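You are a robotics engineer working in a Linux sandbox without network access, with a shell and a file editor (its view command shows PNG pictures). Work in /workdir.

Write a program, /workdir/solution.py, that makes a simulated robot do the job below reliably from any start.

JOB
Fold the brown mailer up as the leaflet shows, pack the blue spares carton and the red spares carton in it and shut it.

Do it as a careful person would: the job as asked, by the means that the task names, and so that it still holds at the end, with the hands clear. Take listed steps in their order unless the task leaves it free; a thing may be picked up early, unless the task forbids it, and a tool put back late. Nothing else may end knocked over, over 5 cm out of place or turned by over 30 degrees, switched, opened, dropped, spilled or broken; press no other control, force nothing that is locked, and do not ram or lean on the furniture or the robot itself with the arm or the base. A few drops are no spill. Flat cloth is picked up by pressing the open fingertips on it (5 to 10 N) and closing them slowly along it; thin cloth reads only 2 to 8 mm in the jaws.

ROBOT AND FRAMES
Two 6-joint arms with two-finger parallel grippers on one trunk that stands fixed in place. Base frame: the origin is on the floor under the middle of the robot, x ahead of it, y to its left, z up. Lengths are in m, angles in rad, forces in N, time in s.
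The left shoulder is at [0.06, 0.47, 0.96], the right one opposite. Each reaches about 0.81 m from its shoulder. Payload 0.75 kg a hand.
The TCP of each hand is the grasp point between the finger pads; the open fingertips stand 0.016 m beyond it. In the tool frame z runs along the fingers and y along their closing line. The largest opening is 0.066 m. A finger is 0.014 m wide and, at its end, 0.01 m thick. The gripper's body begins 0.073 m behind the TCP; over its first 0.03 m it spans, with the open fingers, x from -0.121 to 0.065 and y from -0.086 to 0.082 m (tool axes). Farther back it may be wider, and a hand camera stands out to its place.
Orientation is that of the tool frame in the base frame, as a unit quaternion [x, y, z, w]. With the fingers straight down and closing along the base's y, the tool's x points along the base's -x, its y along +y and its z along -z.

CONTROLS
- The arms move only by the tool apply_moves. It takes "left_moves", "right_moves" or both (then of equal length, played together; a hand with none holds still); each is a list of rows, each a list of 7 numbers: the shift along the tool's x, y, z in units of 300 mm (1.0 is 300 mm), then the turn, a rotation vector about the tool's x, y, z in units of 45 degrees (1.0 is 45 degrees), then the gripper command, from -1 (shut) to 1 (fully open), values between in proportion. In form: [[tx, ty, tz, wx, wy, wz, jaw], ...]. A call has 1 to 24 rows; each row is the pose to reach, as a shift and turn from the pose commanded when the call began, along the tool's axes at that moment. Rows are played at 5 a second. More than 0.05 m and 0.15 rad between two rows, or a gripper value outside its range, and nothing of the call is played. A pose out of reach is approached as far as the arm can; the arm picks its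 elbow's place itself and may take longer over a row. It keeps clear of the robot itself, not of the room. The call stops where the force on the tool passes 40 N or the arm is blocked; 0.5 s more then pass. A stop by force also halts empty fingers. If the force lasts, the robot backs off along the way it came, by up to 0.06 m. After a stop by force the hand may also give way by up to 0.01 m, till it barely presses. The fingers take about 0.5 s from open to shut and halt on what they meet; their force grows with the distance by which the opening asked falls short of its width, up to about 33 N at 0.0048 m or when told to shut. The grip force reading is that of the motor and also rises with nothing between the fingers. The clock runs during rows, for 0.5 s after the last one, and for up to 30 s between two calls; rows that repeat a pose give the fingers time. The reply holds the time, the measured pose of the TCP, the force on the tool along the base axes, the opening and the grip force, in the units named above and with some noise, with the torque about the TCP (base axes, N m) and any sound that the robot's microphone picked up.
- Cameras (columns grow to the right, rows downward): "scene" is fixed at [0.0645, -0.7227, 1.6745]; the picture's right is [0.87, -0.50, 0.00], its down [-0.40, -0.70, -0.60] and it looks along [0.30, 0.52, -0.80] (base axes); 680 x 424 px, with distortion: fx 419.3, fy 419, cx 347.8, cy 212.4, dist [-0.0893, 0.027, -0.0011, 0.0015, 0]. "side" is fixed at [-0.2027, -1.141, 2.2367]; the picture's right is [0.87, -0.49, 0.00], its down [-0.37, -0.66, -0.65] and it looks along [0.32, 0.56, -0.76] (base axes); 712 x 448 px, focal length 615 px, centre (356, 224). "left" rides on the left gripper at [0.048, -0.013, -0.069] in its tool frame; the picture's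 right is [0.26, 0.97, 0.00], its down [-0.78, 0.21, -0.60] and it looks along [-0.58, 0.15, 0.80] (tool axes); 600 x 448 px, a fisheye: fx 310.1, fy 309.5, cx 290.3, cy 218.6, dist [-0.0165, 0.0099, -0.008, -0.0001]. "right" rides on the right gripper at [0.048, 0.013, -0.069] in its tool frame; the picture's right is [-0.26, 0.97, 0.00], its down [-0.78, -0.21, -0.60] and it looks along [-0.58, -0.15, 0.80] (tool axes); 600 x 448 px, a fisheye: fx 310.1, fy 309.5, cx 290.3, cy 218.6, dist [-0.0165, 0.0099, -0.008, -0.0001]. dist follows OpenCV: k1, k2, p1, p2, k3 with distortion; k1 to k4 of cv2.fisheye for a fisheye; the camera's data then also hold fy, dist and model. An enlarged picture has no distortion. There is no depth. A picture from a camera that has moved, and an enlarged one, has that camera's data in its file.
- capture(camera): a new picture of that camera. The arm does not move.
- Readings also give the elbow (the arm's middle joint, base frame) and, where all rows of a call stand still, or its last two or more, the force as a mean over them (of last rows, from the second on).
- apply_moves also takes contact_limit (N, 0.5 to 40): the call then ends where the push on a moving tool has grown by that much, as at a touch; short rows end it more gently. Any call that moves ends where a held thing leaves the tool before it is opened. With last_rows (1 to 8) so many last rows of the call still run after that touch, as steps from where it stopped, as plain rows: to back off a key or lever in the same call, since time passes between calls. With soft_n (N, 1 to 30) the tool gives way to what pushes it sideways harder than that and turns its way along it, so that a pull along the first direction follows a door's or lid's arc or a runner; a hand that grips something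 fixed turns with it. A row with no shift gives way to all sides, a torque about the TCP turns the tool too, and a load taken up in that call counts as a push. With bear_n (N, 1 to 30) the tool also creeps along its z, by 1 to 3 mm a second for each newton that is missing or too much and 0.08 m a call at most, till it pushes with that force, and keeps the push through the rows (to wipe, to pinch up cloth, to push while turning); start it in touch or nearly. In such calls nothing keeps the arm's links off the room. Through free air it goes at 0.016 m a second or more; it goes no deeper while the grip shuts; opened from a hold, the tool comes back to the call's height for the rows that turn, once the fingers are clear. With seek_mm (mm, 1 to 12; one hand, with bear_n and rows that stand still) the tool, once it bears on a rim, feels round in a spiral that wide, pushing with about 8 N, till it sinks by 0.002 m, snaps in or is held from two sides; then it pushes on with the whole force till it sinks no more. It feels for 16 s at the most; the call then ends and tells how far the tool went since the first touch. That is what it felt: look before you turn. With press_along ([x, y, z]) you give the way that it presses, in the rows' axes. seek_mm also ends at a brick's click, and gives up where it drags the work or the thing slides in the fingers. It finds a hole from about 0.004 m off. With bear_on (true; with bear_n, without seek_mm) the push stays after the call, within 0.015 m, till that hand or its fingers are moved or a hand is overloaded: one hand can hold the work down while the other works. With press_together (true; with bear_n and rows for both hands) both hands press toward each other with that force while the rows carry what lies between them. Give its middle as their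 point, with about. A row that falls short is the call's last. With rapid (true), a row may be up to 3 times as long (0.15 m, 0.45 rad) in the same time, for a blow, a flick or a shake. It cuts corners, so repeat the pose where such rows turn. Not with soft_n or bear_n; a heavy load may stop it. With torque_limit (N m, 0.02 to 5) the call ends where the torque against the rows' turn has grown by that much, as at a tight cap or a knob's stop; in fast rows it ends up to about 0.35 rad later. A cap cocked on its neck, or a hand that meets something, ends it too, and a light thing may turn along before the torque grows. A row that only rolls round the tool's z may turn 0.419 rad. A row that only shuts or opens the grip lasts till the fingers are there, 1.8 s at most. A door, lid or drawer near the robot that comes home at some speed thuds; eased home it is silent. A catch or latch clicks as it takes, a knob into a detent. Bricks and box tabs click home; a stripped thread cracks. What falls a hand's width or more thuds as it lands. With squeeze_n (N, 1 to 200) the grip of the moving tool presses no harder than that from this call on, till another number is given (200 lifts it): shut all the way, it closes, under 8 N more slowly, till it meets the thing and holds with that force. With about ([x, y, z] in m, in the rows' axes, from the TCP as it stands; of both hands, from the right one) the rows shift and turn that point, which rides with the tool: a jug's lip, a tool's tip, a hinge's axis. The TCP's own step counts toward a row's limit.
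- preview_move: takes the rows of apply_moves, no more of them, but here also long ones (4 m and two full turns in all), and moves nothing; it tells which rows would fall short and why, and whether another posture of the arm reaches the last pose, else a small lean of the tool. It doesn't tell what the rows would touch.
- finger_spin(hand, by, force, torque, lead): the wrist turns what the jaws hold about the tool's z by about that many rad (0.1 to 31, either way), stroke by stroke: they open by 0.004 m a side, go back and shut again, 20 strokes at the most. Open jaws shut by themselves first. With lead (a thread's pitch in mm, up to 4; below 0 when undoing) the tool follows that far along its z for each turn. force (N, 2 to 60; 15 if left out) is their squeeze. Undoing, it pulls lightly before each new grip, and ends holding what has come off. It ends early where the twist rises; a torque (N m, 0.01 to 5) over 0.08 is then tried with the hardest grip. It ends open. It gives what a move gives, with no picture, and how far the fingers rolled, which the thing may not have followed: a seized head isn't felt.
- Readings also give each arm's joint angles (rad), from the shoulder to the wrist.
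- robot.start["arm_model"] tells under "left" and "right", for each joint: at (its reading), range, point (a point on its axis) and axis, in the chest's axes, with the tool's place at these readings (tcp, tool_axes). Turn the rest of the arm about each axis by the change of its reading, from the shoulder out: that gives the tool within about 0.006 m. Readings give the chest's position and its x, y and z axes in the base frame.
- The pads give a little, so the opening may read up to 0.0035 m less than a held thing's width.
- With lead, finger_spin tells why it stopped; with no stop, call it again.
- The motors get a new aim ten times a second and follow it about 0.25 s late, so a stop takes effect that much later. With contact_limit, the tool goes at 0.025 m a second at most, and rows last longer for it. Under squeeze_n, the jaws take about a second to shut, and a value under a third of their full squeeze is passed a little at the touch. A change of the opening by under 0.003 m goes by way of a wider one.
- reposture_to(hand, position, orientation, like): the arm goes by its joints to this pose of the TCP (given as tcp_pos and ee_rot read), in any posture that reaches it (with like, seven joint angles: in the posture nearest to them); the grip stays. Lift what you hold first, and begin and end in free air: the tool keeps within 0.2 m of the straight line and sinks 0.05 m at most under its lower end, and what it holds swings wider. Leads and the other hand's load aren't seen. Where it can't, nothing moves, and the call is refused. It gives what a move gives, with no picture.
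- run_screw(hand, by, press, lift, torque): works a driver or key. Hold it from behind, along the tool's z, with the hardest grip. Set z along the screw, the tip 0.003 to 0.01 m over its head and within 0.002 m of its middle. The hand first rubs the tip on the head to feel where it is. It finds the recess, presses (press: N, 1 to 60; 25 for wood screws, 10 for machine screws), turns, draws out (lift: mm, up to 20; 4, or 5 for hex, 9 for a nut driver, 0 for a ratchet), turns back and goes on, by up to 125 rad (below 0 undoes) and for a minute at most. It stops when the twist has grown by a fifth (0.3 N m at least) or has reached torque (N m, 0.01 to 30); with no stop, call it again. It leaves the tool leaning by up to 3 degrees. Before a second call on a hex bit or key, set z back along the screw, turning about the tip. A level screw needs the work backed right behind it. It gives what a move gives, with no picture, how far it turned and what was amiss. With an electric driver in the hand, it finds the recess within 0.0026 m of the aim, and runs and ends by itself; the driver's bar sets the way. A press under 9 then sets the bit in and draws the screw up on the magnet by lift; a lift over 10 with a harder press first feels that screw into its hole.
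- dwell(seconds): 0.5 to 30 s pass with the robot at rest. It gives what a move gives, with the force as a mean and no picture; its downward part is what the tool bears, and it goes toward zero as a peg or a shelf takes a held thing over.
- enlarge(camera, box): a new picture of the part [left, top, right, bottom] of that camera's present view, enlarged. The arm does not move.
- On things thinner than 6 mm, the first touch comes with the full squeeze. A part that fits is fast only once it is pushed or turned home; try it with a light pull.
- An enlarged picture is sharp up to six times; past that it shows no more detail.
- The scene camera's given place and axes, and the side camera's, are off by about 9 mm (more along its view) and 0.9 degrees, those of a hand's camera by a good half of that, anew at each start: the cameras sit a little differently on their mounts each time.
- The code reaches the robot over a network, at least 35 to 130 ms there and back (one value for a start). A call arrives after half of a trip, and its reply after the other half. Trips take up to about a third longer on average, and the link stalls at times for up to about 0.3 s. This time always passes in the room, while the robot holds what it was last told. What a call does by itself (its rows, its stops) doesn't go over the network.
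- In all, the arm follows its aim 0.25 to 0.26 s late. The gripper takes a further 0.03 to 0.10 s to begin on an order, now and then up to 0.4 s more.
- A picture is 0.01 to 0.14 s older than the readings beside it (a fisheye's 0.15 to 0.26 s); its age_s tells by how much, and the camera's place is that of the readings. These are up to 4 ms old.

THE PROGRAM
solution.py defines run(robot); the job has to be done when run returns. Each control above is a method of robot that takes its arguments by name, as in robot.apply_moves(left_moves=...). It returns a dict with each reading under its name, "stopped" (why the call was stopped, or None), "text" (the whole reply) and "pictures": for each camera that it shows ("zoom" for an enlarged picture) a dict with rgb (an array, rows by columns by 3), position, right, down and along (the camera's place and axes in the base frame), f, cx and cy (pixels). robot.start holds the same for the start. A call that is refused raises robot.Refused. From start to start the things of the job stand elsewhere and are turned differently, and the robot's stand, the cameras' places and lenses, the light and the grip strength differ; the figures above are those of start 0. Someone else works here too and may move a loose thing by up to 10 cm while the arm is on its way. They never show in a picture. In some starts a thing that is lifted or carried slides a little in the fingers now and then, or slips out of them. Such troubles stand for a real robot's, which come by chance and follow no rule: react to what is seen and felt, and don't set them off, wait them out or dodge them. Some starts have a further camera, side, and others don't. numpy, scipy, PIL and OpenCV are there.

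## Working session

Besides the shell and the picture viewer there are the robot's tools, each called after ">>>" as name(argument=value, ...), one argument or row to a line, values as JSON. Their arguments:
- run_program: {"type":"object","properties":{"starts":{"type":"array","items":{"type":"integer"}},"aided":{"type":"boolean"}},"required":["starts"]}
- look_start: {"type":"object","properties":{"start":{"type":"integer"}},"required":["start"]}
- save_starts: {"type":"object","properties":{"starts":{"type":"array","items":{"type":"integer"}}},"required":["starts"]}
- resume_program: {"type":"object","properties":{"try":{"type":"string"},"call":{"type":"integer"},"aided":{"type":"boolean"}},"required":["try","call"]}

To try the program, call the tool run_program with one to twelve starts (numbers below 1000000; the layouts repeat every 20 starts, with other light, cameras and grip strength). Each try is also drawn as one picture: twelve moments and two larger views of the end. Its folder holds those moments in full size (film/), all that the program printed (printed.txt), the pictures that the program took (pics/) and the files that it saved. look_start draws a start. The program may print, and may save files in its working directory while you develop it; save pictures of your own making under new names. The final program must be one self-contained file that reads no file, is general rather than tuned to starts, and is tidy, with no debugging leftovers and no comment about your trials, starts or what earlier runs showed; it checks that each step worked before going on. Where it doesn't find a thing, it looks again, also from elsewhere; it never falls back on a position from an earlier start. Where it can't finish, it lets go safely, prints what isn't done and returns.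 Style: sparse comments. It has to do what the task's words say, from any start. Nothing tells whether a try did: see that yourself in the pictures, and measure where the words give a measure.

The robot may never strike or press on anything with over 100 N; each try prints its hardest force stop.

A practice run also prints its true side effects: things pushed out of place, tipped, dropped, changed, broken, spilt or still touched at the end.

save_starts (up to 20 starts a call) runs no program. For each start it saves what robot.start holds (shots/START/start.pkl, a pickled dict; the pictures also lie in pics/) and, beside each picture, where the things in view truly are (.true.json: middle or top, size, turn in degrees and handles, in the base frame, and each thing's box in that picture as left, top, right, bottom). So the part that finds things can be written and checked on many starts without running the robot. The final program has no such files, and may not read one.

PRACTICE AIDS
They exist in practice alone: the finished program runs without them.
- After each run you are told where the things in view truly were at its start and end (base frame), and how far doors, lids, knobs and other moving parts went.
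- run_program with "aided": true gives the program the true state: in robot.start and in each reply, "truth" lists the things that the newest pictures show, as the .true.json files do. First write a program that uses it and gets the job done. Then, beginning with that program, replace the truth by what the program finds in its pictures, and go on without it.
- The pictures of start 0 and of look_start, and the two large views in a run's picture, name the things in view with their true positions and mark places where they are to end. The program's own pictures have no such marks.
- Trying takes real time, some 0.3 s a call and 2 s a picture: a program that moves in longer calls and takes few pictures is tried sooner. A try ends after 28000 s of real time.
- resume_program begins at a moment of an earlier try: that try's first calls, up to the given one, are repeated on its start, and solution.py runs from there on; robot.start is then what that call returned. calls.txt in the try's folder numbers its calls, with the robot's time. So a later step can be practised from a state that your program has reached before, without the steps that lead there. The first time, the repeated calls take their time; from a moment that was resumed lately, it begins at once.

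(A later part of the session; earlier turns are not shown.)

```bash
cd /workdir; wc -l src/*.py; cat src/a_base.py src/b_arm.py
```

```text
  119 src/a_base.py
  275 src/b_arm.py
  129 src/c_model.py
  280 src/d_sight.py
  149 src/e_job.py
  432 src/f_fold.py
  184 src/g_pack.py
  388 src/h_run.py
 1956 total
"""Fold the mailer as its leaflet shows, pack the two spares cartons and shut it.

Places on the mailer are (u, v, z) in mm: u from the middle of its base toward the lid,
v to the left, z up from the table. Angles of creases are in degrees, 0 when flat.
"""
import re
from collections import namedtuple
from contextlib import suppress

import cv2
import numpy as np
from scipy.ndimage import map_coordinates
from scipy.optimize import least_squares
from scipy.spatial import cKDTree
from scipy.spatial.transform import Rotation

LEFT, RIGHT = 1, -1
SIDES = (LEFT, RIGHT)
NAME = {LEFT: 'left', RIGHT: 'right'}
OPEN, SHUT = 1.0, -1.0


class Failed(Exception):
    """A step that could not be done."""


class Stopped(Failed):
    """A move that could not be made, or was cut short; the step may be tried again."""


# ---------------------------------------------------------------- geometry

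def unit(v):
    v = np.asarray(v, float)
    return v / np.linalg.norm(v, axis=-1, keepdims=True)


def turn(vector):
    return cv2.Rodrigues(np.asarray(vector, float))[0]


def turn_of(R):
    return Rotation.from_matrix(R).as_rotvec()


def pose(R=None, p=(0, 0, 0)):
    T = np.eye(4)
    if R is not None:
        T[:3, :3] = R
    T[:3, 3] = p
    return T


def inverse(T):
    return pose(T[:3, :3].T, -T[:3, :3].T @ T[:3, 3])


def carry(T, points):
    return np.asarray(points, float) @ T[:3, :3].T + T[:3, 3]


def nudge(six):
    return pose(turn(six[3:]), six[:3])


def between(A, B):
    """The shift and turn from pose A to pose B, in A's axes."""
    D = inverse(A) @ B
    return np.r_[D[:3, 3], turn_of(D[:3, :3])]


def flat_pose(x, y, yaw, z):
    return pose(turn([0, 0, yaw]), [x, y, z])


def wrap(angle):
    return (angle + np.pi) % (2 * np.pi) - np.pi


def apart(start, goal):
    """The shift and turn from one (x, y, yaw) to another."""
    return np.r_[(goal - start)[:2], wrap(goal[2] - start[2])]


def near(a, b, mm, degrees):
    return np.linalg.norm(apart(a, b)[:2]) < mm / 1000 and abs(apart(a, b)[2]) < np.radians(degrees)


def raised(tip, mm):
    return pose(p=(0, 0, mm / 1000)) @ tip


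def backed(tip, mm):
    """The pose drawn back along the fingers, which keeps their aim in the camera's view, and then raised."""
    return raised(tip @ pose(p=(0, 0, -min(mm, 60) / 1000)), max(mm - 60, 0))


def sind(degrees):
    return np.sin(np.radians(degrees))


def cosd(degrees):
    return np.cos(np.radians(degrees))


def stance(facing, ahead=0.0, left=0.0):
    """Tool axes for fingers that point down, but `ahead` degrees toward +x and `left` toward +y.

    The hand's camera looks toward the compass angle `facing`; the jaws close across that.
    """
    upright = turn([0, 0, np.radians(facing)]) @ np.diag([-1.0, 1.0, -1.0])
    return turn(np.radians([left, -ahead, 0])) @ upright


def on_top(point, R):
    """The pose of shut fingertips whose lower edge rests on a point."""
    return pose(R, point + 0.007 * np.tanh(6 * R[2, 0]) * R[:, 0])


# ---------------------------------------------------------------- the arms

JOINTS = [0, 1, 3, 4, 5, 6]
TO_TIP = pose(p=(0, 0, 0.016))
ROW_UNITS = np.repeat([0.3, np.pi / 4], 3)
# A joint at rest lies off its command by a sag and by friction, both growing with the weight it bears.
SAG = np.radians([0, 0.149, 0.147, 0.77, 0.3, 0])
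FRICTION = np.radians([0.27, 0.12, 0.10, 0.21, 0.12, 0.38])
LOAD_FRICTION = np.radians([0, 0.084, 0.095, 0, 0, 0])
STRAIGHTEST = 0.55
STIFFNESS = np.array([55, 220, 240, 55, 120, 40])
# In mm from the fingertips: boxes round the rail, wrist and cameras; a finger's half width and thickness by stretches.
BODY = np.array([[(-32, -86, -116), (32, 86, -89)], [(-36, -35, -231), (36, 35, -89)],
                 [(-121, -24, -151), (-30, 24, -104)], [(38, -22, -108), (65, 22, -82)]])
FINGER = [(7, 10, -16, 0), (11, 14, -36, -16), (17, 21, -58, -36), (25, 28, -89, -58)]
HULL = np.vstack([low + (high - low) * np.mgrid[0:1:5j, 0:1:7j, 0:1:4j].reshape(3, -1).T for low, high in BODY]) / 1000
# The robot's own bench lies behind and below these.
BENCH_FRONT, BENCH_TOP = 0.19, 0.85

# Where the fingertips are to go, the jaw command (None keeps it), mm a row, and the force to exert there.
# With no step the arm goes by its joints.
Waypoint = namedtuple('Waypoint', 'tip jaw step push', defaults=(None, None, 30, (0, 0, 0)))


def hand_gap(tip, width, points):
    """How many mm a hand, its jaws that many mm open, keeps from these points."""
    fingers = [[(-x, -width / 2 - y, low), (x, width / 2 + y, high)] for x, y, low, high in FINGER]
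    boxes, local = np.vstack([BODY, fingers])[:, :, None], carry(inverse(tip), points) * 1000
    return np.linalg.norm(np.maximum(np.maximum(boxes[:, 0] - local, local - boxes[:, 1]), 0), axis=2).min()


class Arm:
    """One arm: its kinematics, what has been learnt of its errors, and what it was last told."""

    def __init__(self, start, side):
        self.side, self.name = side, NAME[side]
        model = start['arm_model'][self.name]
        chest = np.array(start['chest position'])
        self.at = np.array(model['at'])[JOINTS]
        self.limits = np.array(model['range'])[JOINTS]
        self.points = np.array(model['point'])[JOINTS] + chest
        self.axes = unit(np.array(model['axis'])[JOINTS])
        axes = Rotation.from_matrix(np.array(model['tool_axes']).T).as_matrix()
        self.tool = pose(axes, np.array(model['tcp']) + chest)
        self.shoulder = self.points[1]
        self.wrist = carry(inverse(self.tool @ TO_TIP), self.points[4])
        self.span = np.linalg.norm(self.chain(np.r_[self.at[:2], STRAIGHTEST, self.at[3:]])[1][4] - self.shoulder)
        self.offsets = np.zeros(6)
        self.mount = np.zeros(6)
        self.read(start)
        self.jaw = float(np.clip(self.width / 0.033 - 1, -1, 1))
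        self.rebase()

    def chain(self, q):
        """The tool's pose, and a point on each joint's axis with that axis."""
        R, t, points, axes = np.eye(3), np.zeros(3), [], []
        for point, axis, angle in zip(self.points, self.axes, q - self.at):
            points.append(R @ point + t)
            axes.append(R @ axis)
            Q = turn(axis * angle)
            t, R = t + R @ (point - Q @ point), R @ Q
        return pose(R, t) @ self.tool, np.array(points), np.array(axes)

    def forward(self, q):
        return self.chain(q)[0]

    def load(self, q):
        """The torque that the arm's own weight puts on each joint."""
        T, points, axes = self.chain(q)
        masses = [(2, (points[1] + points[2]) / 2, 0.8), (3, (points[2] + points[4]) / 2, 0.85),
                  (6, carry(T, [-0.01, 0, -0.11]), 0.9)]
        return sum(-9.8 * mass * np.cross(axes, middle - points)[:, 2] * (np.arange(6) < count)
                   for count, middle, mass in masses)

    def solve(self, tip, q):
        """Joint readings near q that put the fingertips at this pose, and how far they miss.

        The tool leans a little off rather than the elbow straightening or the forearm rolling far.
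        """
        q = np.array(q, float)
        for _ in range(60):
            T, points, axes = self.chain(q + self.offsets)
            T = T @ TO_TIP
            error = np.r_[tip[:3, 3] - T[:3, 3], 0.04 * turn_of(tip[:3, :3] @ T[:3, :3].T)]
            ease = np.diag([0, 0, 0.05 * (q[2] < STRAIGHTEST), 0.003, 0, 0])
            J = np.vstack([np.hstack([np.cross(axes, T[:3, 3] - points), 0.04 * axes]).T, ease])
            step = np.linalg.solve(J.T @ J + 2e-6 * np.eye(6), J.T @ np.r_[error, ease @ ([0, 0, STRAIGHTEST, 0, 0, 0] - q)])
            step *= min(1.0, 0.3 / (np.abs(step).max() + 1e-12))
            q = np.clip(q + step, self.limits[:, 0] + 0.03, self.limits[:, 1] - 0.03)
            if np.abs(step).max() < 1e-4:
                break
        return q, np.linalg.norm(error * np.repeat([1, 0.3], 3))

    def posture(self, tip):
        """Joint readings for this pose with the elbow up and the forearm least rolled, or None."""
        heading = np.arctan2(*(tip[:2, 3] - self.shoulder[:2])[::-1])
        found = [self.solve(tip, [heading, 0.6, 1.2, 0, 1.1, roll]) for roll in (-2.1, 0, 2.1)] + [self.solve(tip, self.q)]
        found = [q for q, miss in found if miss < 0.002 and abs(q[3]) < 2.3 and q[4] > 0]
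        return min(found, key=lambda q: abs(q[3]) + 0.1 * abs(q[5]), default=None)

    def has_room(self, tip):
        """Whether a pose is within the arm's length and clear of the robot's bench."""
        body = carry(tip, HULL)
        return (np.linalg.norm(carry(tip, self.wrist) - self.shoulder) < self.span
                and not np.any((body[:, 0] < BENCH_FRONT) & (body[:, 2] < BENCH_TOP)))

    def reaches(self, *tips):
        """Whether the hand can go through these poses in one posture."""
        q = self.posture(tips[0]) if all(map(self.has_room, tips)) else None
        for tip in tips:
            if q is None:
                return False
            q, miss = self.solve(tip, q)
            if miss > 0.0012 or q[2] < STRAIGHTEST + 0.02:
                return False
        return True

    def read(self, reply):
        key = self.name + '_'
        self.joints = np.array(reply[key + 'joint angles'])[JOINTS]
        self.reading = pose(Rotation.from_quat(reply[key + 'ee_rot']).as_matrix(), reply[key + 'tcp_pos'])
        self.width = reply[key + 'width']
        self.force = np.array(reply[key + 'ft_force'])

    def corrected(self, reading, joints):
        return self.forward(joints + self.offsets) @ inverse(self.forward(joints)) @ reading

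    @property
    def tip(self):
        return self.corrected(self.reading, self.joints) @ TO_TIP

    def forget_plan(self):
        self.aim, self.q, self.lead, self.push = self.tip, self.joints, np.zeros(6), np.zeros(3)

    def rebase(self):
        self.forget_plan()
        self.sent, self.astray = self.reading, True

    def command(self, q):
        """The pose to ask for, so that the soft joints come to rest at q while exerting self.push."""
        T, points, axes = self.chain(q)
        load = self.load(q)
        effort = np.cross(axes, (T @ TO_TIP)[:3, 3] - points) @ self.push
        friction = FRICTION + LOAD_FRICTION * np.abs(load)
        self.lead = np.clip(self.lead + 4 * (q - self.q) / friction, -1, 1)
        self.q = q
        return self.forward(q - SAG * load + friction * self.lead + effort / STIFFNESS)

    def above(self, tip, height):
        """The pose raised to a height, and drawn in toward the shoulder as far as that needs."""
        away = unit((tip[:3, 3] - self.shoulder) * [1, 1, 0])
        poses = (pose(p=[0, 0, max(height - tip[2, 3], 0)] - away * back) @ tip for back in (0, 0.02, 0.04, 0.06))
        return next((T for T in poses if self.posture(T) is not None), tip)

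    def swing(self, tip, things):
        """Rows by the joints; they go over the top where the hand would brush one of these points."""
        start, goal = self.q, self.posture(tip)
        if goal is None:
            raise Stopped('a pose is out of reach of the %s arm' % self.name)
        path = [self.forward(q + self.offsets) @ TO_TIP for q in np.linspace(start, goal, 16)]
        if things is not None:
            gaps, top = [hand_gap(T, 66, things) for T in path], things[:, 2].max() + 0.03
            if min(gaps) < min(15, gaps[0] - 2, gaps[-1] - 2):
                return self.plan([Waypoint(self.above(self.aim, top)), Waypoint(self.above(tip, top), step=None), Waypoint(tip)])
        longest = max(max(np.linalg.norm(between(A, B).reshape(2, 3), axis=1) / [0.036, 0.12])
                      for A, B in zip(path, path[1:]))
        self.aim, self.push = tip, np.zeros(3)
        return [(self.command(q), self.jaw) for q in np.linspace(start, goal, int(15 * longest) + 2)[1:]]

    def plan(self, way, things=None):
        rows = []
        for goal, jaw, step, push in way:
            self.jaw = self.jaw if jaw is None else jaw
            if step is None:
                rows += self.swing(goal, things)
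                continue
            start, six = self.aim, between(self.aim, self.aim if goal is None else goal)
            pushed, more = self.push, np.array(push) - self.push
            count = int(np.ceil(max(np.linalg.norm(six[:3]) * 1000 / step, np.linalg.norm(six[3:]) / 0.11,
                                    np.linalg.norm(more * [1, 1, 0.4]) / 2, 1) - 1e-6))
            for k in range(1, count + 1):
                self.aim, self.push = start @ nudge(six * k / count), pushed + more * k / count
                q, miss = self.solve(self.aim, self.q)
                if miss > 0.002:
                    raise Stopped('a pose is out of reach of the %s arm' % self.name)
                rows.append((self.command(q), self.jaw))
        return rows

    def rows(self, way, things):
        """Cuts a list of waypoints into rows of (command, jaw)."""
        rows, short = self.plan(way, things), []
        for (A, _), (B, jaw) in zip([(self.sent, None)] + rows, rows):
            six = between(A, B)
            count = int(max(np.linalg.norm(six.reshape(2, 3), axis=1) / [0.048, 0.143])) + 1
            short += [(A @ nudge(six * k / count), jaw) for k in range(1, count + 1)]
        return short


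class Hands:
    """Moves the two arms by the true places of their fingertips."""

    def __init__(self, robot):
        self.robot = robot
        self.arm = {side: Arm(robot.start, side) for side in SIDES}
        self.clicks = 0

    def call(self, control, **arguments):
        try:
            reply = getattr(self.robot, control)(**arguments)
        except self.robot.Refused as why:
            raise Stopped('the robot refused: %s' % why) from why
        self.clicks += len(re.findall(r'heard:.*click', reply['text']))
        return reply

    def take(self, reply):
        self.reply = reply
        for arm in self.arm.values():
            arm.read(reply)

    def play(self, rows, carrying):
        """Plays rows for one or both arms; False if the call was cut short.

        Card that slides between the fingers also ends a call; unless something is carried, the rows go on.
        """
        length, first = max(len(r) for r in rows.values()), 0
        while first < length:
            parts = {side: [path[min(k, len(path) - 1)] for k in range(first, min(length, first + 24))]
                     for side, path in rows.items()}
            moves = {NAME[side] + '_moves': [[*(between(self.arm[side].sent, T) / ROW_UNITS).tolist(), float(jaw)]
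                                             for T, jaw in part] for side, part in parts.items()}
            self.take(self.call('apply_moves', **moves))
            slid = re.search(r'row (\d+).*held thing left', self.reply['text'])
            if slid and not carrying:
                done = int(slid.group(1))
                for side, arm in self.arm.items():
                    self.send(side, parts[side][done - 1][0] if side in rows else arm.sent, arm.joints)
                first += max(done - 1, 1)
            elif self.reply['stopped'] or any('out of reach' in key for key in self.reply):
                for side, arm in self.arm.items():
                    if side in rows:
                        arm.rebase()
                    else:
                        self.send(side, arm.sent, arm.joints)
                return False
            else:
                for side, part in parts.items():
                    self.arm[side].sent = part[-1][0]
                first += 24
        return True

    def send(self, side, T, like):
        """Goes to a commanded pose by the joints, which also settles what the arm was last told."""
        self.take(self.call('reposture_to', hand=NAME[side], position=T[:3, 3].tolist(),
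                            orientation=Rotation.from_matrix(T[:3, :3]).as_quat().tolist(), like=np.insert(like, 2, 0).tolist()))
        self.arm[side].sent = T

    def move(self, ways, carrying=False, things=None):
        played = self.play({side: self.arm[side].rows(way, things) for side, way in ways.items()}, carrying)
        if not played and not carrying:
            raise Stopped('a move was cut short')
        return played

    def jump(self, side, tip):
        arm = self.arm[side]
        q, miss = arm.solve(tip, arm.q)
        if miss > 0.002:
            raise Stopped('a pose is out of reach of the %s arm' % arm.name)
        arm.push = np.zeros(3)
        self.send(side, arm.command(q), q)
        arm.aim, arm.astray = tip, False
        if self.reply['stopped']:
            arm.rebase()
            raise Stopped('the %s arm was stopped on its way' % arm.name)
```

```bash
cd /workdir; cat src/h_run.py; cat dev/fin.sh dev/mk.sh dev/h.py dev/f.py dev/all.py dev/y1.py
```

```text
# ---------------------------------------------------------------- the job

# Where both arms reach best for each stage of the work.
LID_PLACE, FRONT_PLACE, WORK_PLACE, PACK_PLACE, ASIDE_PLACE, SHUT_PLACE = np.array(
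    [(0.355, 0.135, 20), (0.385, 0.125, 20), (0.37, 0.06, 0), (0.35, 0.07, 45), (0.34, 0.06, 0), (0.375, 0.06, 8)]) * [1, 1, np.pi / 180]
TURNING_SPOT, BLANK_MIDDLE = np.array([0.425, 0.125]), np.array([0.038, 0, 0])
LOCKED = {'outer': 89.5, 'top': 81.5, 'inner': 98, 'front ear': 89.5, 'back ear': 89.5}
ENDS = ('back', 'front')
STANDING = 68


def stages(place, goal):
    """The places on the way to a goal; a blank that faces the wrong way is first turned round in the open."""
    yaw, way = wrap(place[2]), []
    while abs(yaw) > 0.75 and abs(yaw - goal[2]) > 0.4:
        yaw -= np.clip(yaw - goal[2], -0.95, 0.95)
        way.append(np.r_[TURNING_SPOT - (turn([0, 0, yaw]) @ BLANK_MIDDLE)[:2], yaw])
    return way + [goal]


def places_between(start, goal, z):
    change = apart(start, goal)
    return [flat_pose(*(start + change * share), z) for share in np.linspace(0, 1, int(np.linalg.norm(change * [1, 1, 0.2]) / 0.012) + 3)]


def swept(route, angles, more=np.zeros((0, 3))):
    """Points of the table that the mailer, and further points that go with it, pass over."""
    skin = np.vstack([PATTERN.skin(PATTERN.fold(np.eye(4), angles)), more])
    return np.vstack([carry(frame, skin[skin[:, 2] < 0.025])[:, :2] for a, b in zip(route, route[1:]) for frame in places_between(a, b, 0)])


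def folding_room():
    fingers = np.mgrid[-0.036:0.01:0.008, -0.28:0.281:0.008, 0:1].reshape(3, -1).T
    upright = dict(front=80, back=80)
    return np.vstack([swept([LID_PLACE, FRONT_PLACE], {}), swept([FRONT_PLACE, WORK_PLACE], upright),
                      swept([WORK_PLACE] * 2, upright, fingers)])


class Job(Packer):
    """The steps in their order, each checked and tried again where it did not take."""

    def __init__(self, robot):
        super().__init__(robot)
        self.hold = None

    def until(self, done, attempt, trouble, tries=4):
        for _ in range(tries):
            if done():
                return
            try:
                attempt()
            except Stopped as why:
                self.trace(LEFT, 'STOPPED %s' % why, True)
                self.stand_clear()
                self.look(*SIDES, doubtful=True)
        if not done():
            raise Failed(trouble)

    def stand_clear(self):
        """Lets go of whatever is held or pressed, and takes the hands up and home."""
        self.hold, self.way_out = None, {side: [] for side in SIDES}
        for side in SIDES:
            self.arm[side].forget_plan()
        for side in sorted(SIDES, key=lambda side: -self.arm[side].tip[2, 3]):
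            arm = self.arm[side]
            ease = [Waypoint(jaw=min((arm.width + 0.012) / 0.033 - 1, OPEN))] * 4
            for way in (ease, [Waypoint(arm.above(arm.aim, self.table + 0.14), step=15)]):
                with suppress(Stopped):
                    self.move({side: way})
                arm.forget_plan()
            self.go_home(side)

    def look(self, *sides, unsure={}, doubtful=False):
        """Observes with these hands; if that fails, with all loose creases in doubt and from other places."""
        if not doubtful and self.observe(*sides, unsure=unsure):
            return
        doubt = {name: (angle - 30, angle + 30) for name, angle in self.angles.items() if name not in self.locked}
        for shift in ((0, 0, 0), (0, 0.03, 0.06), (0.06, 0.04, 0.03), (0, 0.08, 0.1)):
            self.move({side: [Waypoint(pose(p=np.multiply(shift, [1, side, 1])) @ self.home(side).tip, OPEN, None), Waypoint()] for side in sides})
            if self.observe(*sides, unsure={**doubt, **unsure}):
                return
        raise Failed('the mailer could not be made out')

    def back_off(self, side, unsure={}):
        self.go_home(side)
        self.look(side, unsure=unsure)

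    def let_go(self):
        if self.hold:
            side, self.hold = self.hold[0], None
            self.go_home(side)
            self.look(*SIDES)

    def secure(self, place, side, grip):
        """Has one hand hold the mailer by this grip, near the place where the next stroke needs it."""
        def holds():
            return (self.hold and self.hold[:2] == (side, grip.__name__)
                    and near(self.place, self.hold[2], 10, 6) and near(self.place, place, 22, 8))

        def take_hold():
            handing_over = self.hold and self.hold[0] == -side and grip == self.hold_side and near(self.place, place, 22, 8)
            if not handing_over:
                self.let_go()
                self.bring(place)
            self.hold = (side, grip.__name__, self.place)
            self.move({side: grip(side)})
            if handing_over:
                self.go_home(-side)
            self.look(-side)

        self.until(holds, take_hold, 'the mailer could not be held')

    # ------------------------------------------------------------ moving things about

    def bring(self, goal):
        """Slides the mailer to a place; each further try is content with a little less."""
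        misses = []

        def move_on():
            route = [self.place, *stages(self.place, goal)]
            self.make_room(route)
            if near(self.place, route[0], 10, 5):
                self.shift(goal) if self.angle('front') > STANDING else self.drag(route[1])
                self.look(*SIDES)
                misses.extend(route[1:] if len(route) == 2 else [])

        self.until(lambda: near(self.place, goal, 8 + 2 * len(misses), 3 + len(misses) / 2), move_on, 'the mailer could not be moved', 9)

    def make_room(self, route):
        """Slides the cartons out of the mailer's way and over to the right hand; gives how many slides that took."""
        room = cKDTree(np.vstack([swept(route, self.angles)] + ([] if self.locked else [folding_room()])))
        clear = lambda spots: room.query(spots)[0] > 0.052
        within = lambda spots: self.from_right(spots) < 0.705
        handy = lambda spots, slack=0: (self.from_right(spots) < 0.665 + slack) & (spots[..., 1] < slack - 0.05)
        for colour in CARTONS:
            if colour not in self.packed and not self.note_carton(colour, self.sights) and colour not in self.cartons:
                self.find_carton(colour)
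        for count in range(7):
            wishes = []
            for colour, place in self.cartons.items():
                in_way = room.query(carton_points(colour, place, 0)[:, :2])[0].min() < 0.009
                afar = self.from_right(place[:2]) > 0.72
                wishes += [(colour, wanted) for wanted, due in (
                    (lambda spots: clear(spots) & handy(spots), in_way or not handy(place[:2], 0.025)),
                    (lambda spots: clear(spots) & within(spots), in_way or afar), (within, afar), (clear, in_way)) if due]
            if not any(self.slide(*wish) for wish in wishes):
                break
            self.look(*SIDES)
        return count

    def drag(self, goal):
        """Slides the blank with two hands: on its side walls, or for a turn on whatever lies left and right."""
        frames = places_between(self.place, goal, self.table)
        spots = mirrored([(0, 184)] + ([] if self.angles else [(0, 122), (-85, 68), (80, 68), (180, 60), (235, 40)]))
        tracks = np.stack([carry(frame, np.pad(spots, ((0, 0), (0, 1)), constant_values=3.5) / 1000) for frame in frames], 1)
        some, skin = np.linspace(0, len(frames) - 1, 3).astype(int), PATTERN.skin(PATTERN.fold(np.eye(4), self.angles))
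        things = [carry(frames[k], np.vstack([skin[skin[:, 2] > 0.01], Z])) for k in some]
        paths, stances = {}, {}
        for side in (RIGHT, LEFT):
            for path in sorted(tracks, key=lambda track: -side * track[:, 1].mean())[:len(tracks) // 2]:
                paths[side], stances[side] = path, self.pad_stance(side, path[some], things)
                if stances[side] is not None:
                    break
            else:
                raise Failed('the mailer lies out of reach')
            things = [np.vstack([points, carry(on_top(path[k], stances[side]), HULL * 1.15)]) for points, k in zip(things, some)]
        self.move({side: self.way_in(side, *(Waypoint(backed(on_top(paths[side][0], stances[side]), mm), SHUT) for mm in (120, 60)))
                   for side in SIDES})
        self.press_along(paths, stances, 8)
        self.place = self.place + apart(self.place, goal)
        self.go_home(*SIDES)

    def shift(self, goal):
        """Slides the box by its pinched front wall."""
        walls = [carry(flat_pose(*place, 0), [-0.05, 0, 0])[:2] for place in (self.place, goal)]
        side = RIGHT if np.linalg.norm(walls - self.arm[RIGHT].shoulder[:2], axis=1).max() < 0.6 else LEFT
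        if side == LEFT:
            self.move({RIGHT: [Waypoint(pose(p=(0, -0.14, 0)) @ self.home(RIGHT).tip)]})
        self.move({side: self.hold_front(side, -90, 2)})
        if self.arm[side].width > 0.0005:
            moves = [frame @ inverse(self.base) for frame in places_between(self.place, goal, self.table)]
            tips = [T @ self.arm[side].aim for T in moves]
            self.move({side: [Waypoint(B, push=0.7 * unit((B - A)[:3, 3] + 1e-9) - 2 * Z) for A, B in zip(tips, tips[1:])]})
            self.way_out[side] = [point._replace(tip=moves[-1] @ point.tip) for point in self.way_out[side]]
            self.place = self.place + apart(self.place, goal)
        self.go_home(side)
        self.go_home(-side)

    # ------------------------------------------------------------ the leaflet's steps

    def get_ready(self):
        self.find_blank()
        self.calibrate()
        self.go_home(*SIDES)
        self.look(*SIDES)
        self.make_room([self.place, *stages(self.place, LID_PLACE)])

    def start_back(self):
        def attempt():
            self.secure(LID_PLACE, RIGHT, self.hold_middle)
            self.lift_lid()
            self.angles = dict(back=0, lid=2, tuck=0) | self.angles
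            self.back_off(LEFT, {'back': (-2, 45)})

        self.until(lambda: self.angle('back') > 19, attempt, 'the back wall would not lift')

    def raise_front(self):
        def attempt():
            self.secure(FRONT_PLACE, LEFT, self.hold_rear)
            if self.angle('front') < 18:
                self.lift_front()
            else:
                self.fold_front(146, 8)
                self.angles |= {('front ear', side): -14 for side in SIDES}
            self.angles.setdefault('front', 0)
            self.back_off(RIGHT, {'front': (-2, 100)})

        self.until(lambda: self.angle('front') > STANDING, attempt, 'the front wall would not stand', 8)

    def raise_back(self):
        def attempt():
            self.secure(FRONT_PLACE, RIGHT, self.hold_side)
            self.fold_back(155, 6)
            self.angles |= {('back ear', side): -12 for side in SIDES} | dict(lid=4)
            self.back_off(LEFT, {'back': (10, 100)})

        self.until(lambda: self.angle('back') > STANDING, attempt, 'the back wall would not stand')

    def turn_in_ears(self, sides=SIDES):
        def attempt():
            self.secure(WORK_PLACE, -side, self.hold_side)
            self.fold_ear(wall, side, 158, 3)
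            self.back_off(side, {wall: (55, 95), (wall + ' ear', side): (-20, 115)})

        for side in sides:
            for wall in ENDS:
                self.until(lambda: self.angle((wall + ' ear', side)) > 78, attempt, 'an ear would not stay in')

    def square_ends(self):
        def attempt():
            self.secure(WORK_PLACE, LEFT, self.hold_side)
            self.right_wall(wall, RIGHT)
            self.back_off(RIGHT, {wall: (55, 95)})

        for wall in ENDS:
            self.until(lambda: self.angle(wall) > 82.5, attempt, 'the %s wall would not stand upright' % wall)

    def lock_side(self, side):
        outer, top, inner = (('outer', side), ('top', side), ('inner', side))

        def lift():
            self.lift_side(side)
            self.angles = {outer: 0, top: 3, inner: 1} | self.angles
            self.back_off(side, {outer: (-2, 45)})

        def roll():
            self.roll_side(side)
            self.hold = None
            self.go_home(-side)
            clicked = self.pinch_side(side)
            self.angles |= {(name, side): angle for name, angle in LOCKED.items()}
            self.go_home(side)
            if not clicked:
                self.look(*SIDES, unsure={outer: (35, 95)})
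            if self.angle(outer) > 80:
                self.angles |= {(name, side): angle for name, angle in LOCKED.items()}
                self.locked |= {(name, side) for name in LOCKED}
                self.look(*SIDES)
            else:
                self.angles |= {top: 55, inner: 25}
                self.look(*SIDES, unsure={top: (15, 90), inner: (0, 80)})

        def attempt():
            self.secure(WORK_PLACE, -side, self.hold_base)
            roll() if self.angle(outer) > 10 else lift()

        self.until(lambda: outer in self.locked, attempt, 'the %s wall would not lock' % NAME[side], 8)

    def lock_right(self):
        self.lock_side(RIGHT)

    def lock_left(self):
        self.lock_side(LEFT)
        self.angles['front'] = 88
        self.locked.add('front')

    def fetch(self, colour):
        """Slides a carton to where the right hand can pick it, or at least reach it."""
        things, start = self.obstacles(colour), self.cartons[colour][:2]
        high, low = cKDTree(things[things[:, 2] > self.table + 0.07, :2]), cKDTree(things[:, :2])

        def handy(spots):
            return ((self.from_right(spots) < 0.565) & (high.query(spots)[0] > 0.125)
                    & (low.query(spots)[0] > 0.065) & (np.linalg.norm(spots - start, axis=1) > 0.02))

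        return (self.slide(colour, handy)
                or self.slide(colour, lambda spots: self.from_right(spots) < min(self.from_right(start) - 0.04, 0.7)))

    def slot(self):
        """The place along the box for a carton: the end that the other has left free."""
        return next((np.copysign(32, -place[1]) for place in self.packed.values()), 32)

    def pack(self):
        def attempt():
            self.bring(PACK_PLACE)
            for colour in list(self.cartons):
                heading = self.plan_pick(colour, self.slot())
                if heading is not None:
                    self.stow(colour, heading, self.slot())
                    break
            else:
                if not any(self.fetch(colour) for colour in list(self.cartons)):
                    self.bring(ASIDE_PLACE)
                    if not self.make_room([ASIDE_PLACE, PACK_PLACE]):
                        raise Failed('a carton is out of reach')
            self.look(*SIDES)

        self.until(lambda: len(self.packed) == len(CARTONS), attempt, 'the cartons could not be packed', 14)

    def turn_in_wing(self):
        def attempt():
            self.secure(SHUT_PLACE, RIGHT, self.hold_front)
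            self.fold_wing(LEFT)
            self.move({LEFT: [Waypoint()] * 15})
            least = 75 if self.pinches_wing(LEFT) else 0
            self.move({LEFT: self.free_wing(LEFT)})
            self.angles[wing] = 100
            self.back_off(LEFT, {wing: (least, 125)})

        wing = ('wing', LEFT)
        self.until(lambda: self.angle(wing) > 92, attempt, 'the left wing would not stay in')

    def catch_wing(self):
        """Folds the right wing flat on the lid and keeps both pinched, to lead the lid by."""
        def attempt():
            if self.slope < 110:
                self.secure(SHUT_PLACE, LEFT, self.hold_front)
            self.fold_wing(RIGHT)
            if not self.pinches_wing(RIGHT):
                self.move({RIGHT: self.free_wing(RIGHT)})
                self.back_off(RIGHT, {wing: (0, 125)})

        wing = ('wing', RIGHT)
        self.until(lambda: self.pinches_wing(RIGHT), attempt, 'the right wing could not be folded')
        self.angles[wing], self.hold = 172, None
        self.go_home(LEFT)

    def shut(self):
        def lead_in():
            self.catch_wing()
            self.tilt_lid(RIGHT, 130)
            self.look(LEFT)
            self.tuck_in(LEFT, 118)
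            self.back_off(LEFT, {'tuck': (20, 115)})

        def press_home():
            heights.append(self.shut_lid(LEFT))
            self.angles |= {'lid': 90, 'tuck': 90, ('wing', RIGHT): 101}
            self.go_home(LEFT)
            self.look(*SIDES, unsure={'lid': (45, 95)})

        heights = [np.inf]
        self.until(lambda: self.angle('tuck') > 90, lead_in, 'the tuck would not go in')
        self.until(lambda: heights[-1] < 66 and self.angle('lid') > 76, press_home, 'the lid would not stay shut')

    def steps(self):
        return [('find the flat mailer', self.get_ready), ('start the back wall', self.start_back),
                ('raise the front wall', self.raise_front), ('raise the back wall', self.raise_back),
                ('turn in the ears', self.turn_in_ears), ('square the front and back walls', self.square_ends),
                ('lock the right wall', self.lock_right), ('lock the left wall', self.lock_left),
                ('pack the cartons', self.pack), ('turn in the left wing', self.turn_in_wing), ('shut the lid', self.shut)]


def run(robot):
    job = Job(robot)
    steps = job.steps()
    for k, (_, step) in enumerate(steps):
        try:
            step()
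        except Failed as why:
            print('Given up: %s. Not done: %s.' % (why, ', '.join(words for words, _ in steps[k:])))
            if job.place is not None:
                with suppress(Failed):
                    job.stand_clear()
            return
    print('The mailer is folded, packed and shut.')
#!/bin/bash
# builds the final program
cd /workdir; cat src/[a-y]_*.py | grep -v 'self\.trace(' | sed 's/except Stopped as why:$/except Stopped:/' > solution.py; python3 -c "import ast;ast.parse(open('solution.py').read())"; python3 -m pyflakes solution.py 2>/dev/null; wc -l solution.py; date
#!/bin/bash
cd /workdir; cat src/[a-y]_*.py dev/h.py dev/f.py dev/$1.py > solution.py; python3 -c "import ast;ast.parse(open('solution.py').read())"; date
# ---- dev harness
import pickle, time as _time
LOG=open('log.txt','a')
def log(*a):
    f=lambda x: np.round(x,1).tolist() if isinstance(x,np.ndarray) else (round(float(x),2) if isinstance(x,(float,np.floating)) else x)
    print(*[f(x) for x in a],file=LOG,flush=True)
SHORT={'front wall':'F','back wall':'B','lid':'Lid','tuck flap':'T','lid tuck':'T','left':'l','right':'r','front ear':'FE','back ear':'BE','outer wall':'O','wall top':'Tp','inner wall':'I','lid wing':'W'}
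def short(n):
    n=n.replace('brown mailer ','')
    for k in sorted(SHORT,key=len,reverse=True): n=n.replace(k,SHORT[k])
    return n.replace(' ','')
class Spy:
    def __init__(s,robot): s.job=None; s.r=robot; s.start=robot.start; s.Refused=robot.Refused; s.n=0; s.truth={}; s.pics=[]; s.t=0; s.tt=-1; s.moved=True
    def __getattr__(s,name):
        def call(**kw):
            s.n+=1; r=getattr(s.r,name)(**kw); s.t=r.get('time',s.t)
            if r.get('truth'):
                if s.t!=s.tt and name in('capture','enlarge') and s.moved: s.truth={}; s.moved=False
                if name in('capture','enlarge'): s.truth.update({short(t['name']):t for t in r['truth']})
                else: s.truth={short(t['name']):t for t in r['truth']}; s.moved=True
            if name=='enlarge' and 'heard' in r['text']: log('   HEARD in enlarge',s.n); s.job.clicks+=1
            if name in('apply_moves','reposture_to'):
                extra=[l for l in r['text'].split('\n') if not l.startswith(('stops so far','time','left_','right_','chest','left joints','right joints'))]
                if extra: log('   TEXT',s.n,' | '.join(extra)[:300])
            return r
        return call
def tstr(job):
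    T=job.robot.truth; m=T.get('brownmailer')
    out=' '.join('%s=%d'%(k,round(t['now'])) for k,t in sorted(T.items()) if 'now' in t and abs(t['now'])>1.5)
    if m and job.place is not None:
        out+='  | box err %.0f %.0f %.1f tilt %s'%(*((np.array(m['centre'][:2])-job.place[:2])*1000),np.degrees(wrap(np.radians(m['yaw']+90)-job.place[2])),m['tilt'])
    return out
def watch(job,name,at=None,size=0.5,cam='scene'):
    at=getattr(job,'focus',(30,0,50)) if at is None else at; size=getattr(job,'size',size)
    S=job.cams[cam]; P=carry(job.base,np.array(at)/1000); uv=S.pixels(P); w=size*S.focal/np.linalg.norm(P-S.pose[:3,3])/2
    Hh,W=S.light.shape
    p=job.robot.enlarge(camera=cam,box=[int(b) for b in (max(0,uv[0]-w),max(0,uv[1]-w*.62),min(W,uv[0]+w),min(Hh,uv[1]+w*.62))])['pictures']['zoom']
    cv2.imwrite(name+'.png',p['rgb'][:,:,::-1]); job.lastpic=name
def hand(job,side,name):
    S=job.see(side); cv2.imwrite(name+'.png',S.lens['rgb'][:,:,::-1]); pickle.dump((S.lens,S.pose,job.robot.truth,job.place,job.table),open(name+'.pkl','wb')); log('##',name,job.robot.n,tstr(job)); return S
def st(job,side,tag=''):
    a=job.arm[side]; B=job.base[:3,:3]
    log('  ',tag,a.name[0],'tip',job.where(side),'err',B.T@(a.tip-a.aim)[:3,3]*1000,'F',B.T@a.force,'w',a.width*1000,'q',np.degrees(a.joints).round().astype(int).tolist())
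def sa(job,side,tag=''):
    a=job.arm[side]; B=job.base[:3,:3]
    log('  ',job.__dict__.pop('lastpic',''),tag,a.name[0],job.where(side),'e',B.T@(a.tip-a.aim)[:3,3]*1000,'w',a.width*1000,'g',job.reply.get(a.name+'_finger_force'),tstr(job))
def snap(job):
    m=job.robot.truth.get('brownmailer')
    if m: job.place=np.array([*m['centre'][:2],np.radians(m['yaw']+90)])
def save(job,name):
    d={k:v for k,v in job.__dict__.items() if k not in('robot','arm','cams','sights')}; d['way_out']={s:[tuple(p) for p in w] for s,w in job.way_out.items()}
    pickle.dump((d,{s:a.__dict__ for s,a in job.arm.items()},{k:c.lens for k,c in job.cams.items()},job.robot.n),open('ck_'+name+'.pkl','wb')); log('CHECKPOINT',name,'call',job.robot.n,'t',job.robot.t)
def begin(robot,cls):
    job=cls(Spy(robot)); job.robot.job=job; job.cams={k:Sight(p) for k,p in robot.start['pictures'].items()}; return job
def load(robot,cls,run,name):
    import glob
    d,arms,cams,n=pickle.load(open(glob.glob('/workdir/runs/%s*/ck_%s.pkl'%(run,name))[0],'rb'))
    job=cls.__new__(cls); job.__dict__.update(d); job.robot=Spy(robot); job.robot.n=n; job.robot.job=job; job.arm={}
    for s,a in arms.items(): job.arm[s]=Arm.__new__(Arm); job.arm[s].push=np.zeros(3); job.arm[s].astray=False; job.arm[s].__dict__.update(a)
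    job.way_out={s:[Waypoint(*p) for p in w] for s,w in d.get('way_out',{1:[],-1:[]}).items()}
    job.cams={k:Sight(p) for k,p in cams.items()}; return job
KEYS={'F':'front','B':'back','Lid':'lid','T':'tuck'}
for _s,_c in((LEFT,'l'),(RIGHT,'r')):
    for _k,_n in dict(FE='front ear',BE='back ear',O='outer',Tp='top',I='inner',W='wing').items(): KEYS[_c+_k]=(_n,_s)
def tang(job):
    for k,t in job.robot.truth.items():
        if k in KEYS: job.angles[KEYS[k]]=t['now']
def loc(job,name,*sides):
    S=[]
    for s in sides:
        S.append(job.see(s)); tang(job); cv2.imwrite(name+NAME[s][0]+'.png',S[-1].lens['rgb'][:,:,::-1])
    pickle.dump(([(x.lens,x.pose) for x in S],dict(job.angles),job.place,job.table,job.robot.truth),open(name+'.pkl','wb'))
    free=[n for n in ('back',) if job.angles.get(n,0)>5 and 'B' not in job.robot.truth]; best=None
    for b in ((0,-12,12) if free else (0,)):
        A=lambda x:{**job.angles,**{n:job.angles[n]+b+a for n,a in zip(free,x[3:])}}
        build=lambda x:(PATTERN.fold(flat_pose(*(job.place+x[:3]),job.table),A(x)),[None]*len(S))
        d,_=refine(S,build,[.01,.01,.08]+[8]*len(free),(20,12,8,5,3)); g=[agreement(x,build(d)[0]) for x in S]
        if best is None or sum(a for a,_ in g)>best[0]: best=(sum(a for a,_ in g),d,A(d),g)
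    _,d,job.angles,g=best; d=d[:3]; job.place=job.place+d
    log('##',name,job.robot.n,'moved',d*[1000,1000,57.3],g,'back',job.angles.get('back',0.),tstr(job))
DRY=False
def look(j,name,*sides):
    loc(j,name,*sides)
def chain(B,L,T,r=209.5):
    p=np.array([51.5,1.5]); a=0
    for ang,ln in ((B,58.1),(L,99.8),(T,51.6)):
        a+=ang; d=min(ln,r); p=p+d*np.array([cosd(a),sind(a)]); r-=d
        if r<=0: break
    return p,a
def touch(j,P,n,R,force=0,step=30,jaw=None):
    n=np.array(n,float); k=R.T@n
    tip=np.array(P)+1.5*n+R@np.array([7*np.tanh(k[0]*6),9*np.tanh(k[1]*6),0])
    return j.at(*tip,R,jaw,step,-force*n)
def run_way(j,side,way,n=4,tag=''):
    for k in range(0,len(way),n):
        j.move({side:way[k:k+n]}); sa(j,side,tag)
def sweep(*a): pass
INV={v:k for k,v in KEYS.items()}
TRUE={}
def cstr(j):
    o=''
    for c in CARTONS:
        t=j.robot.truth.get(c+'sparescarton')
        if t: o+=' %s[%.0f %.0f %.0f %.0f t%s]'%(c[0],*np.array(t['centre'])*1000,t['yaw'],t.get('tilt'))
    return o
class Dev(Job):
    k=0; fakes={}
    def trace(j,side,tag,pic=False):
        if DRY: return
        if pic:
            j.k+=1; mine=tag in('slid','grasp','carry')
            watch(j,'w%03d'%j.k,at=j.where(side) if mine else None,size=.3 if mine else .45)
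        sa(j,side,tag+(cstr(j) if pic and mine else ''))
    def observe(j,*sides,unsure={}):
        if DRY:
            j.sights=[]
            for n,(a,b) in unsure.items(): j.angles[n]=j.fake(n)
            return True
        j.k+=1; watch(j,'w%03d'%j.k,size=.5); before=(dict(j.angles),j.place); t=_time.process_time()
        ok=super().observe(*sides,unsure=unsure); name='o%03d'%j.k; T=j.robot.truth
        for s,x in zip(sides,j.sights): cv2.imwrite(name+NAME[s][0]+'.png',x.lens['rgb'][:,:,::-1])
        pickle.dump(([(x.lens,x.pose) for x in j.sights],before[0],before[1],j.table,T,unsure,set(j.locked)),open(name+'.pkl','wb'))
        m=T.get('brownmailer'); err=' err %.0f %.0f %.0f'%(*((np.array(m['centre'][:2])-j.place[:2])*1000),np.degrees(wrap(np.radians(m['yaw']+90)-j.place[2])))+(' TILT%s'%m['tilt'] if m['tilt'] else '') if m else ''
        show=[n for n in KEYS.values() if n not in j.locked or abs(T.get(INV[n],{'now':j.angles[n]})['now']-j.angles[n])>5]
        log('##',name,j.robot.n,'OK' if ok else 'BAD','%.2f'%j.share,'at',(j.place*[1000,1000,57.3]).round().astype(int).tolist(),'moved',(apart(before[1],j.place)*[1000,1000,57.3]).round().astype(int).tolist(),err,' '.join('%s=%d%s'%(INV[n],round(a),'(%d)'%T[INV[n]]['now'] if INV[n] in T and abs(T[INV[n]]['now']-a)>3.5 else '') for n,a in sorted([(n,j.angles.get(n,0)) for n in show],key=lambda x:INV[x[0]]) if abs(a)>2.5 or abs(T.get(INV[n],{'now':0})['now'])>3.5))
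        return ok
    def note_carton(j,colour,sights):
        if DRY:
            if colour not in j.packed: j.cartons.setdefault(colour,TRUE[colour])
            return True
        ok=super().note_carton(colour,sights); t=j.robot.truth.get(colour+'sparescarton'); j.k+=1
        if len(sights)==1: cv2.imwrite('c%03d.png'%j.k,sights[0].lens['rgb'][:,:,::-1])
        pickle.dump(([(x.lens,x.pose) for x in sights],colour,j.place,j.table,dict(j.angles),t),open('c%03d.pkl'%j.k,'wb'))
        log('   c%03d'%j.k,colour,ok,*((('in' if colour in j.packed else ''),({**j.cartons,**j.packed}[colour]*[1000,1000,57.3]).round(),)if ok else()),'true',t and (np.array(t['centre'])*1000,t['yaw'],t.get('tilt')))
        return ok
    def go(j,first=None,last=None):
        steps=[s for _,s in j.steps()]; names=[s.__name__ for s in steps]
        for s in steps[names.index(first) if first else 0:names.index(last)+1 if last else None]:
            if s.__name__ not in(first,'get_ready'): save(j,s.__name__)
            log('==',s.__name__)
            try: s()
            except Failed as e:
                log('FAILED',str(e),'t',j.robot.t); print('FAILED',s.__name__,e)
                with suppress(Failed): j.stand_clear()
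                return False
        log('DONE t',j.robot.t,'calls',j.robot.n); return True
for _n in('drag','shift','slide_to','stow','find_carton','lift_lid','lift_front','fold_front','fold_back','fold_ear','right_wall','lift_side','roll_side','pinch_side','fold_wing','tuck_in','shut_lid'):
    def _w(n):
        f=getattr(Job,n)
        def g(j,*a): log(' >',n,*[(x*1000 if x.ndim==1 else 'f%d/l%d'%(np.degrees(np.arctan2(-x[1,0],-x[0,0])),np.degrees(np.arcsin(-x[2,0])))) if isinstance(x,np.ndarray) else x for x in a]); return f(j,*a)
        return g
    setattr(Dev,_n,_w(_n))
def dev(robot,run,name):
    j=load(robot,Dev,run,name); j.sights=[]
    for k,v in dict(locked=set(),cartons={},packed={},hold=None).items(): j.__dict__.setdefault(k,v)
    return j

_above=Arm.above
def _ab(a,tip,h):
    log('   detour',a.name,tip[:3,3]*1000); return _above(a,tip,h)
Arm.above=_ab
def run(robot):
    j=begin(robot,Dev); j.go()
def run(robot):
    j=dev(robot,'057','box'); j.hold=None
    for s in SIDES:
        j.angles|={(n,s):a for n,a in LOCKED.items()}; j.locked|={(n,s) for n in LOCKED}
    j.go_home(*SIDES); j.look(*SIDES); j.make_room([j.place,j.place]); j.go('pack')
```

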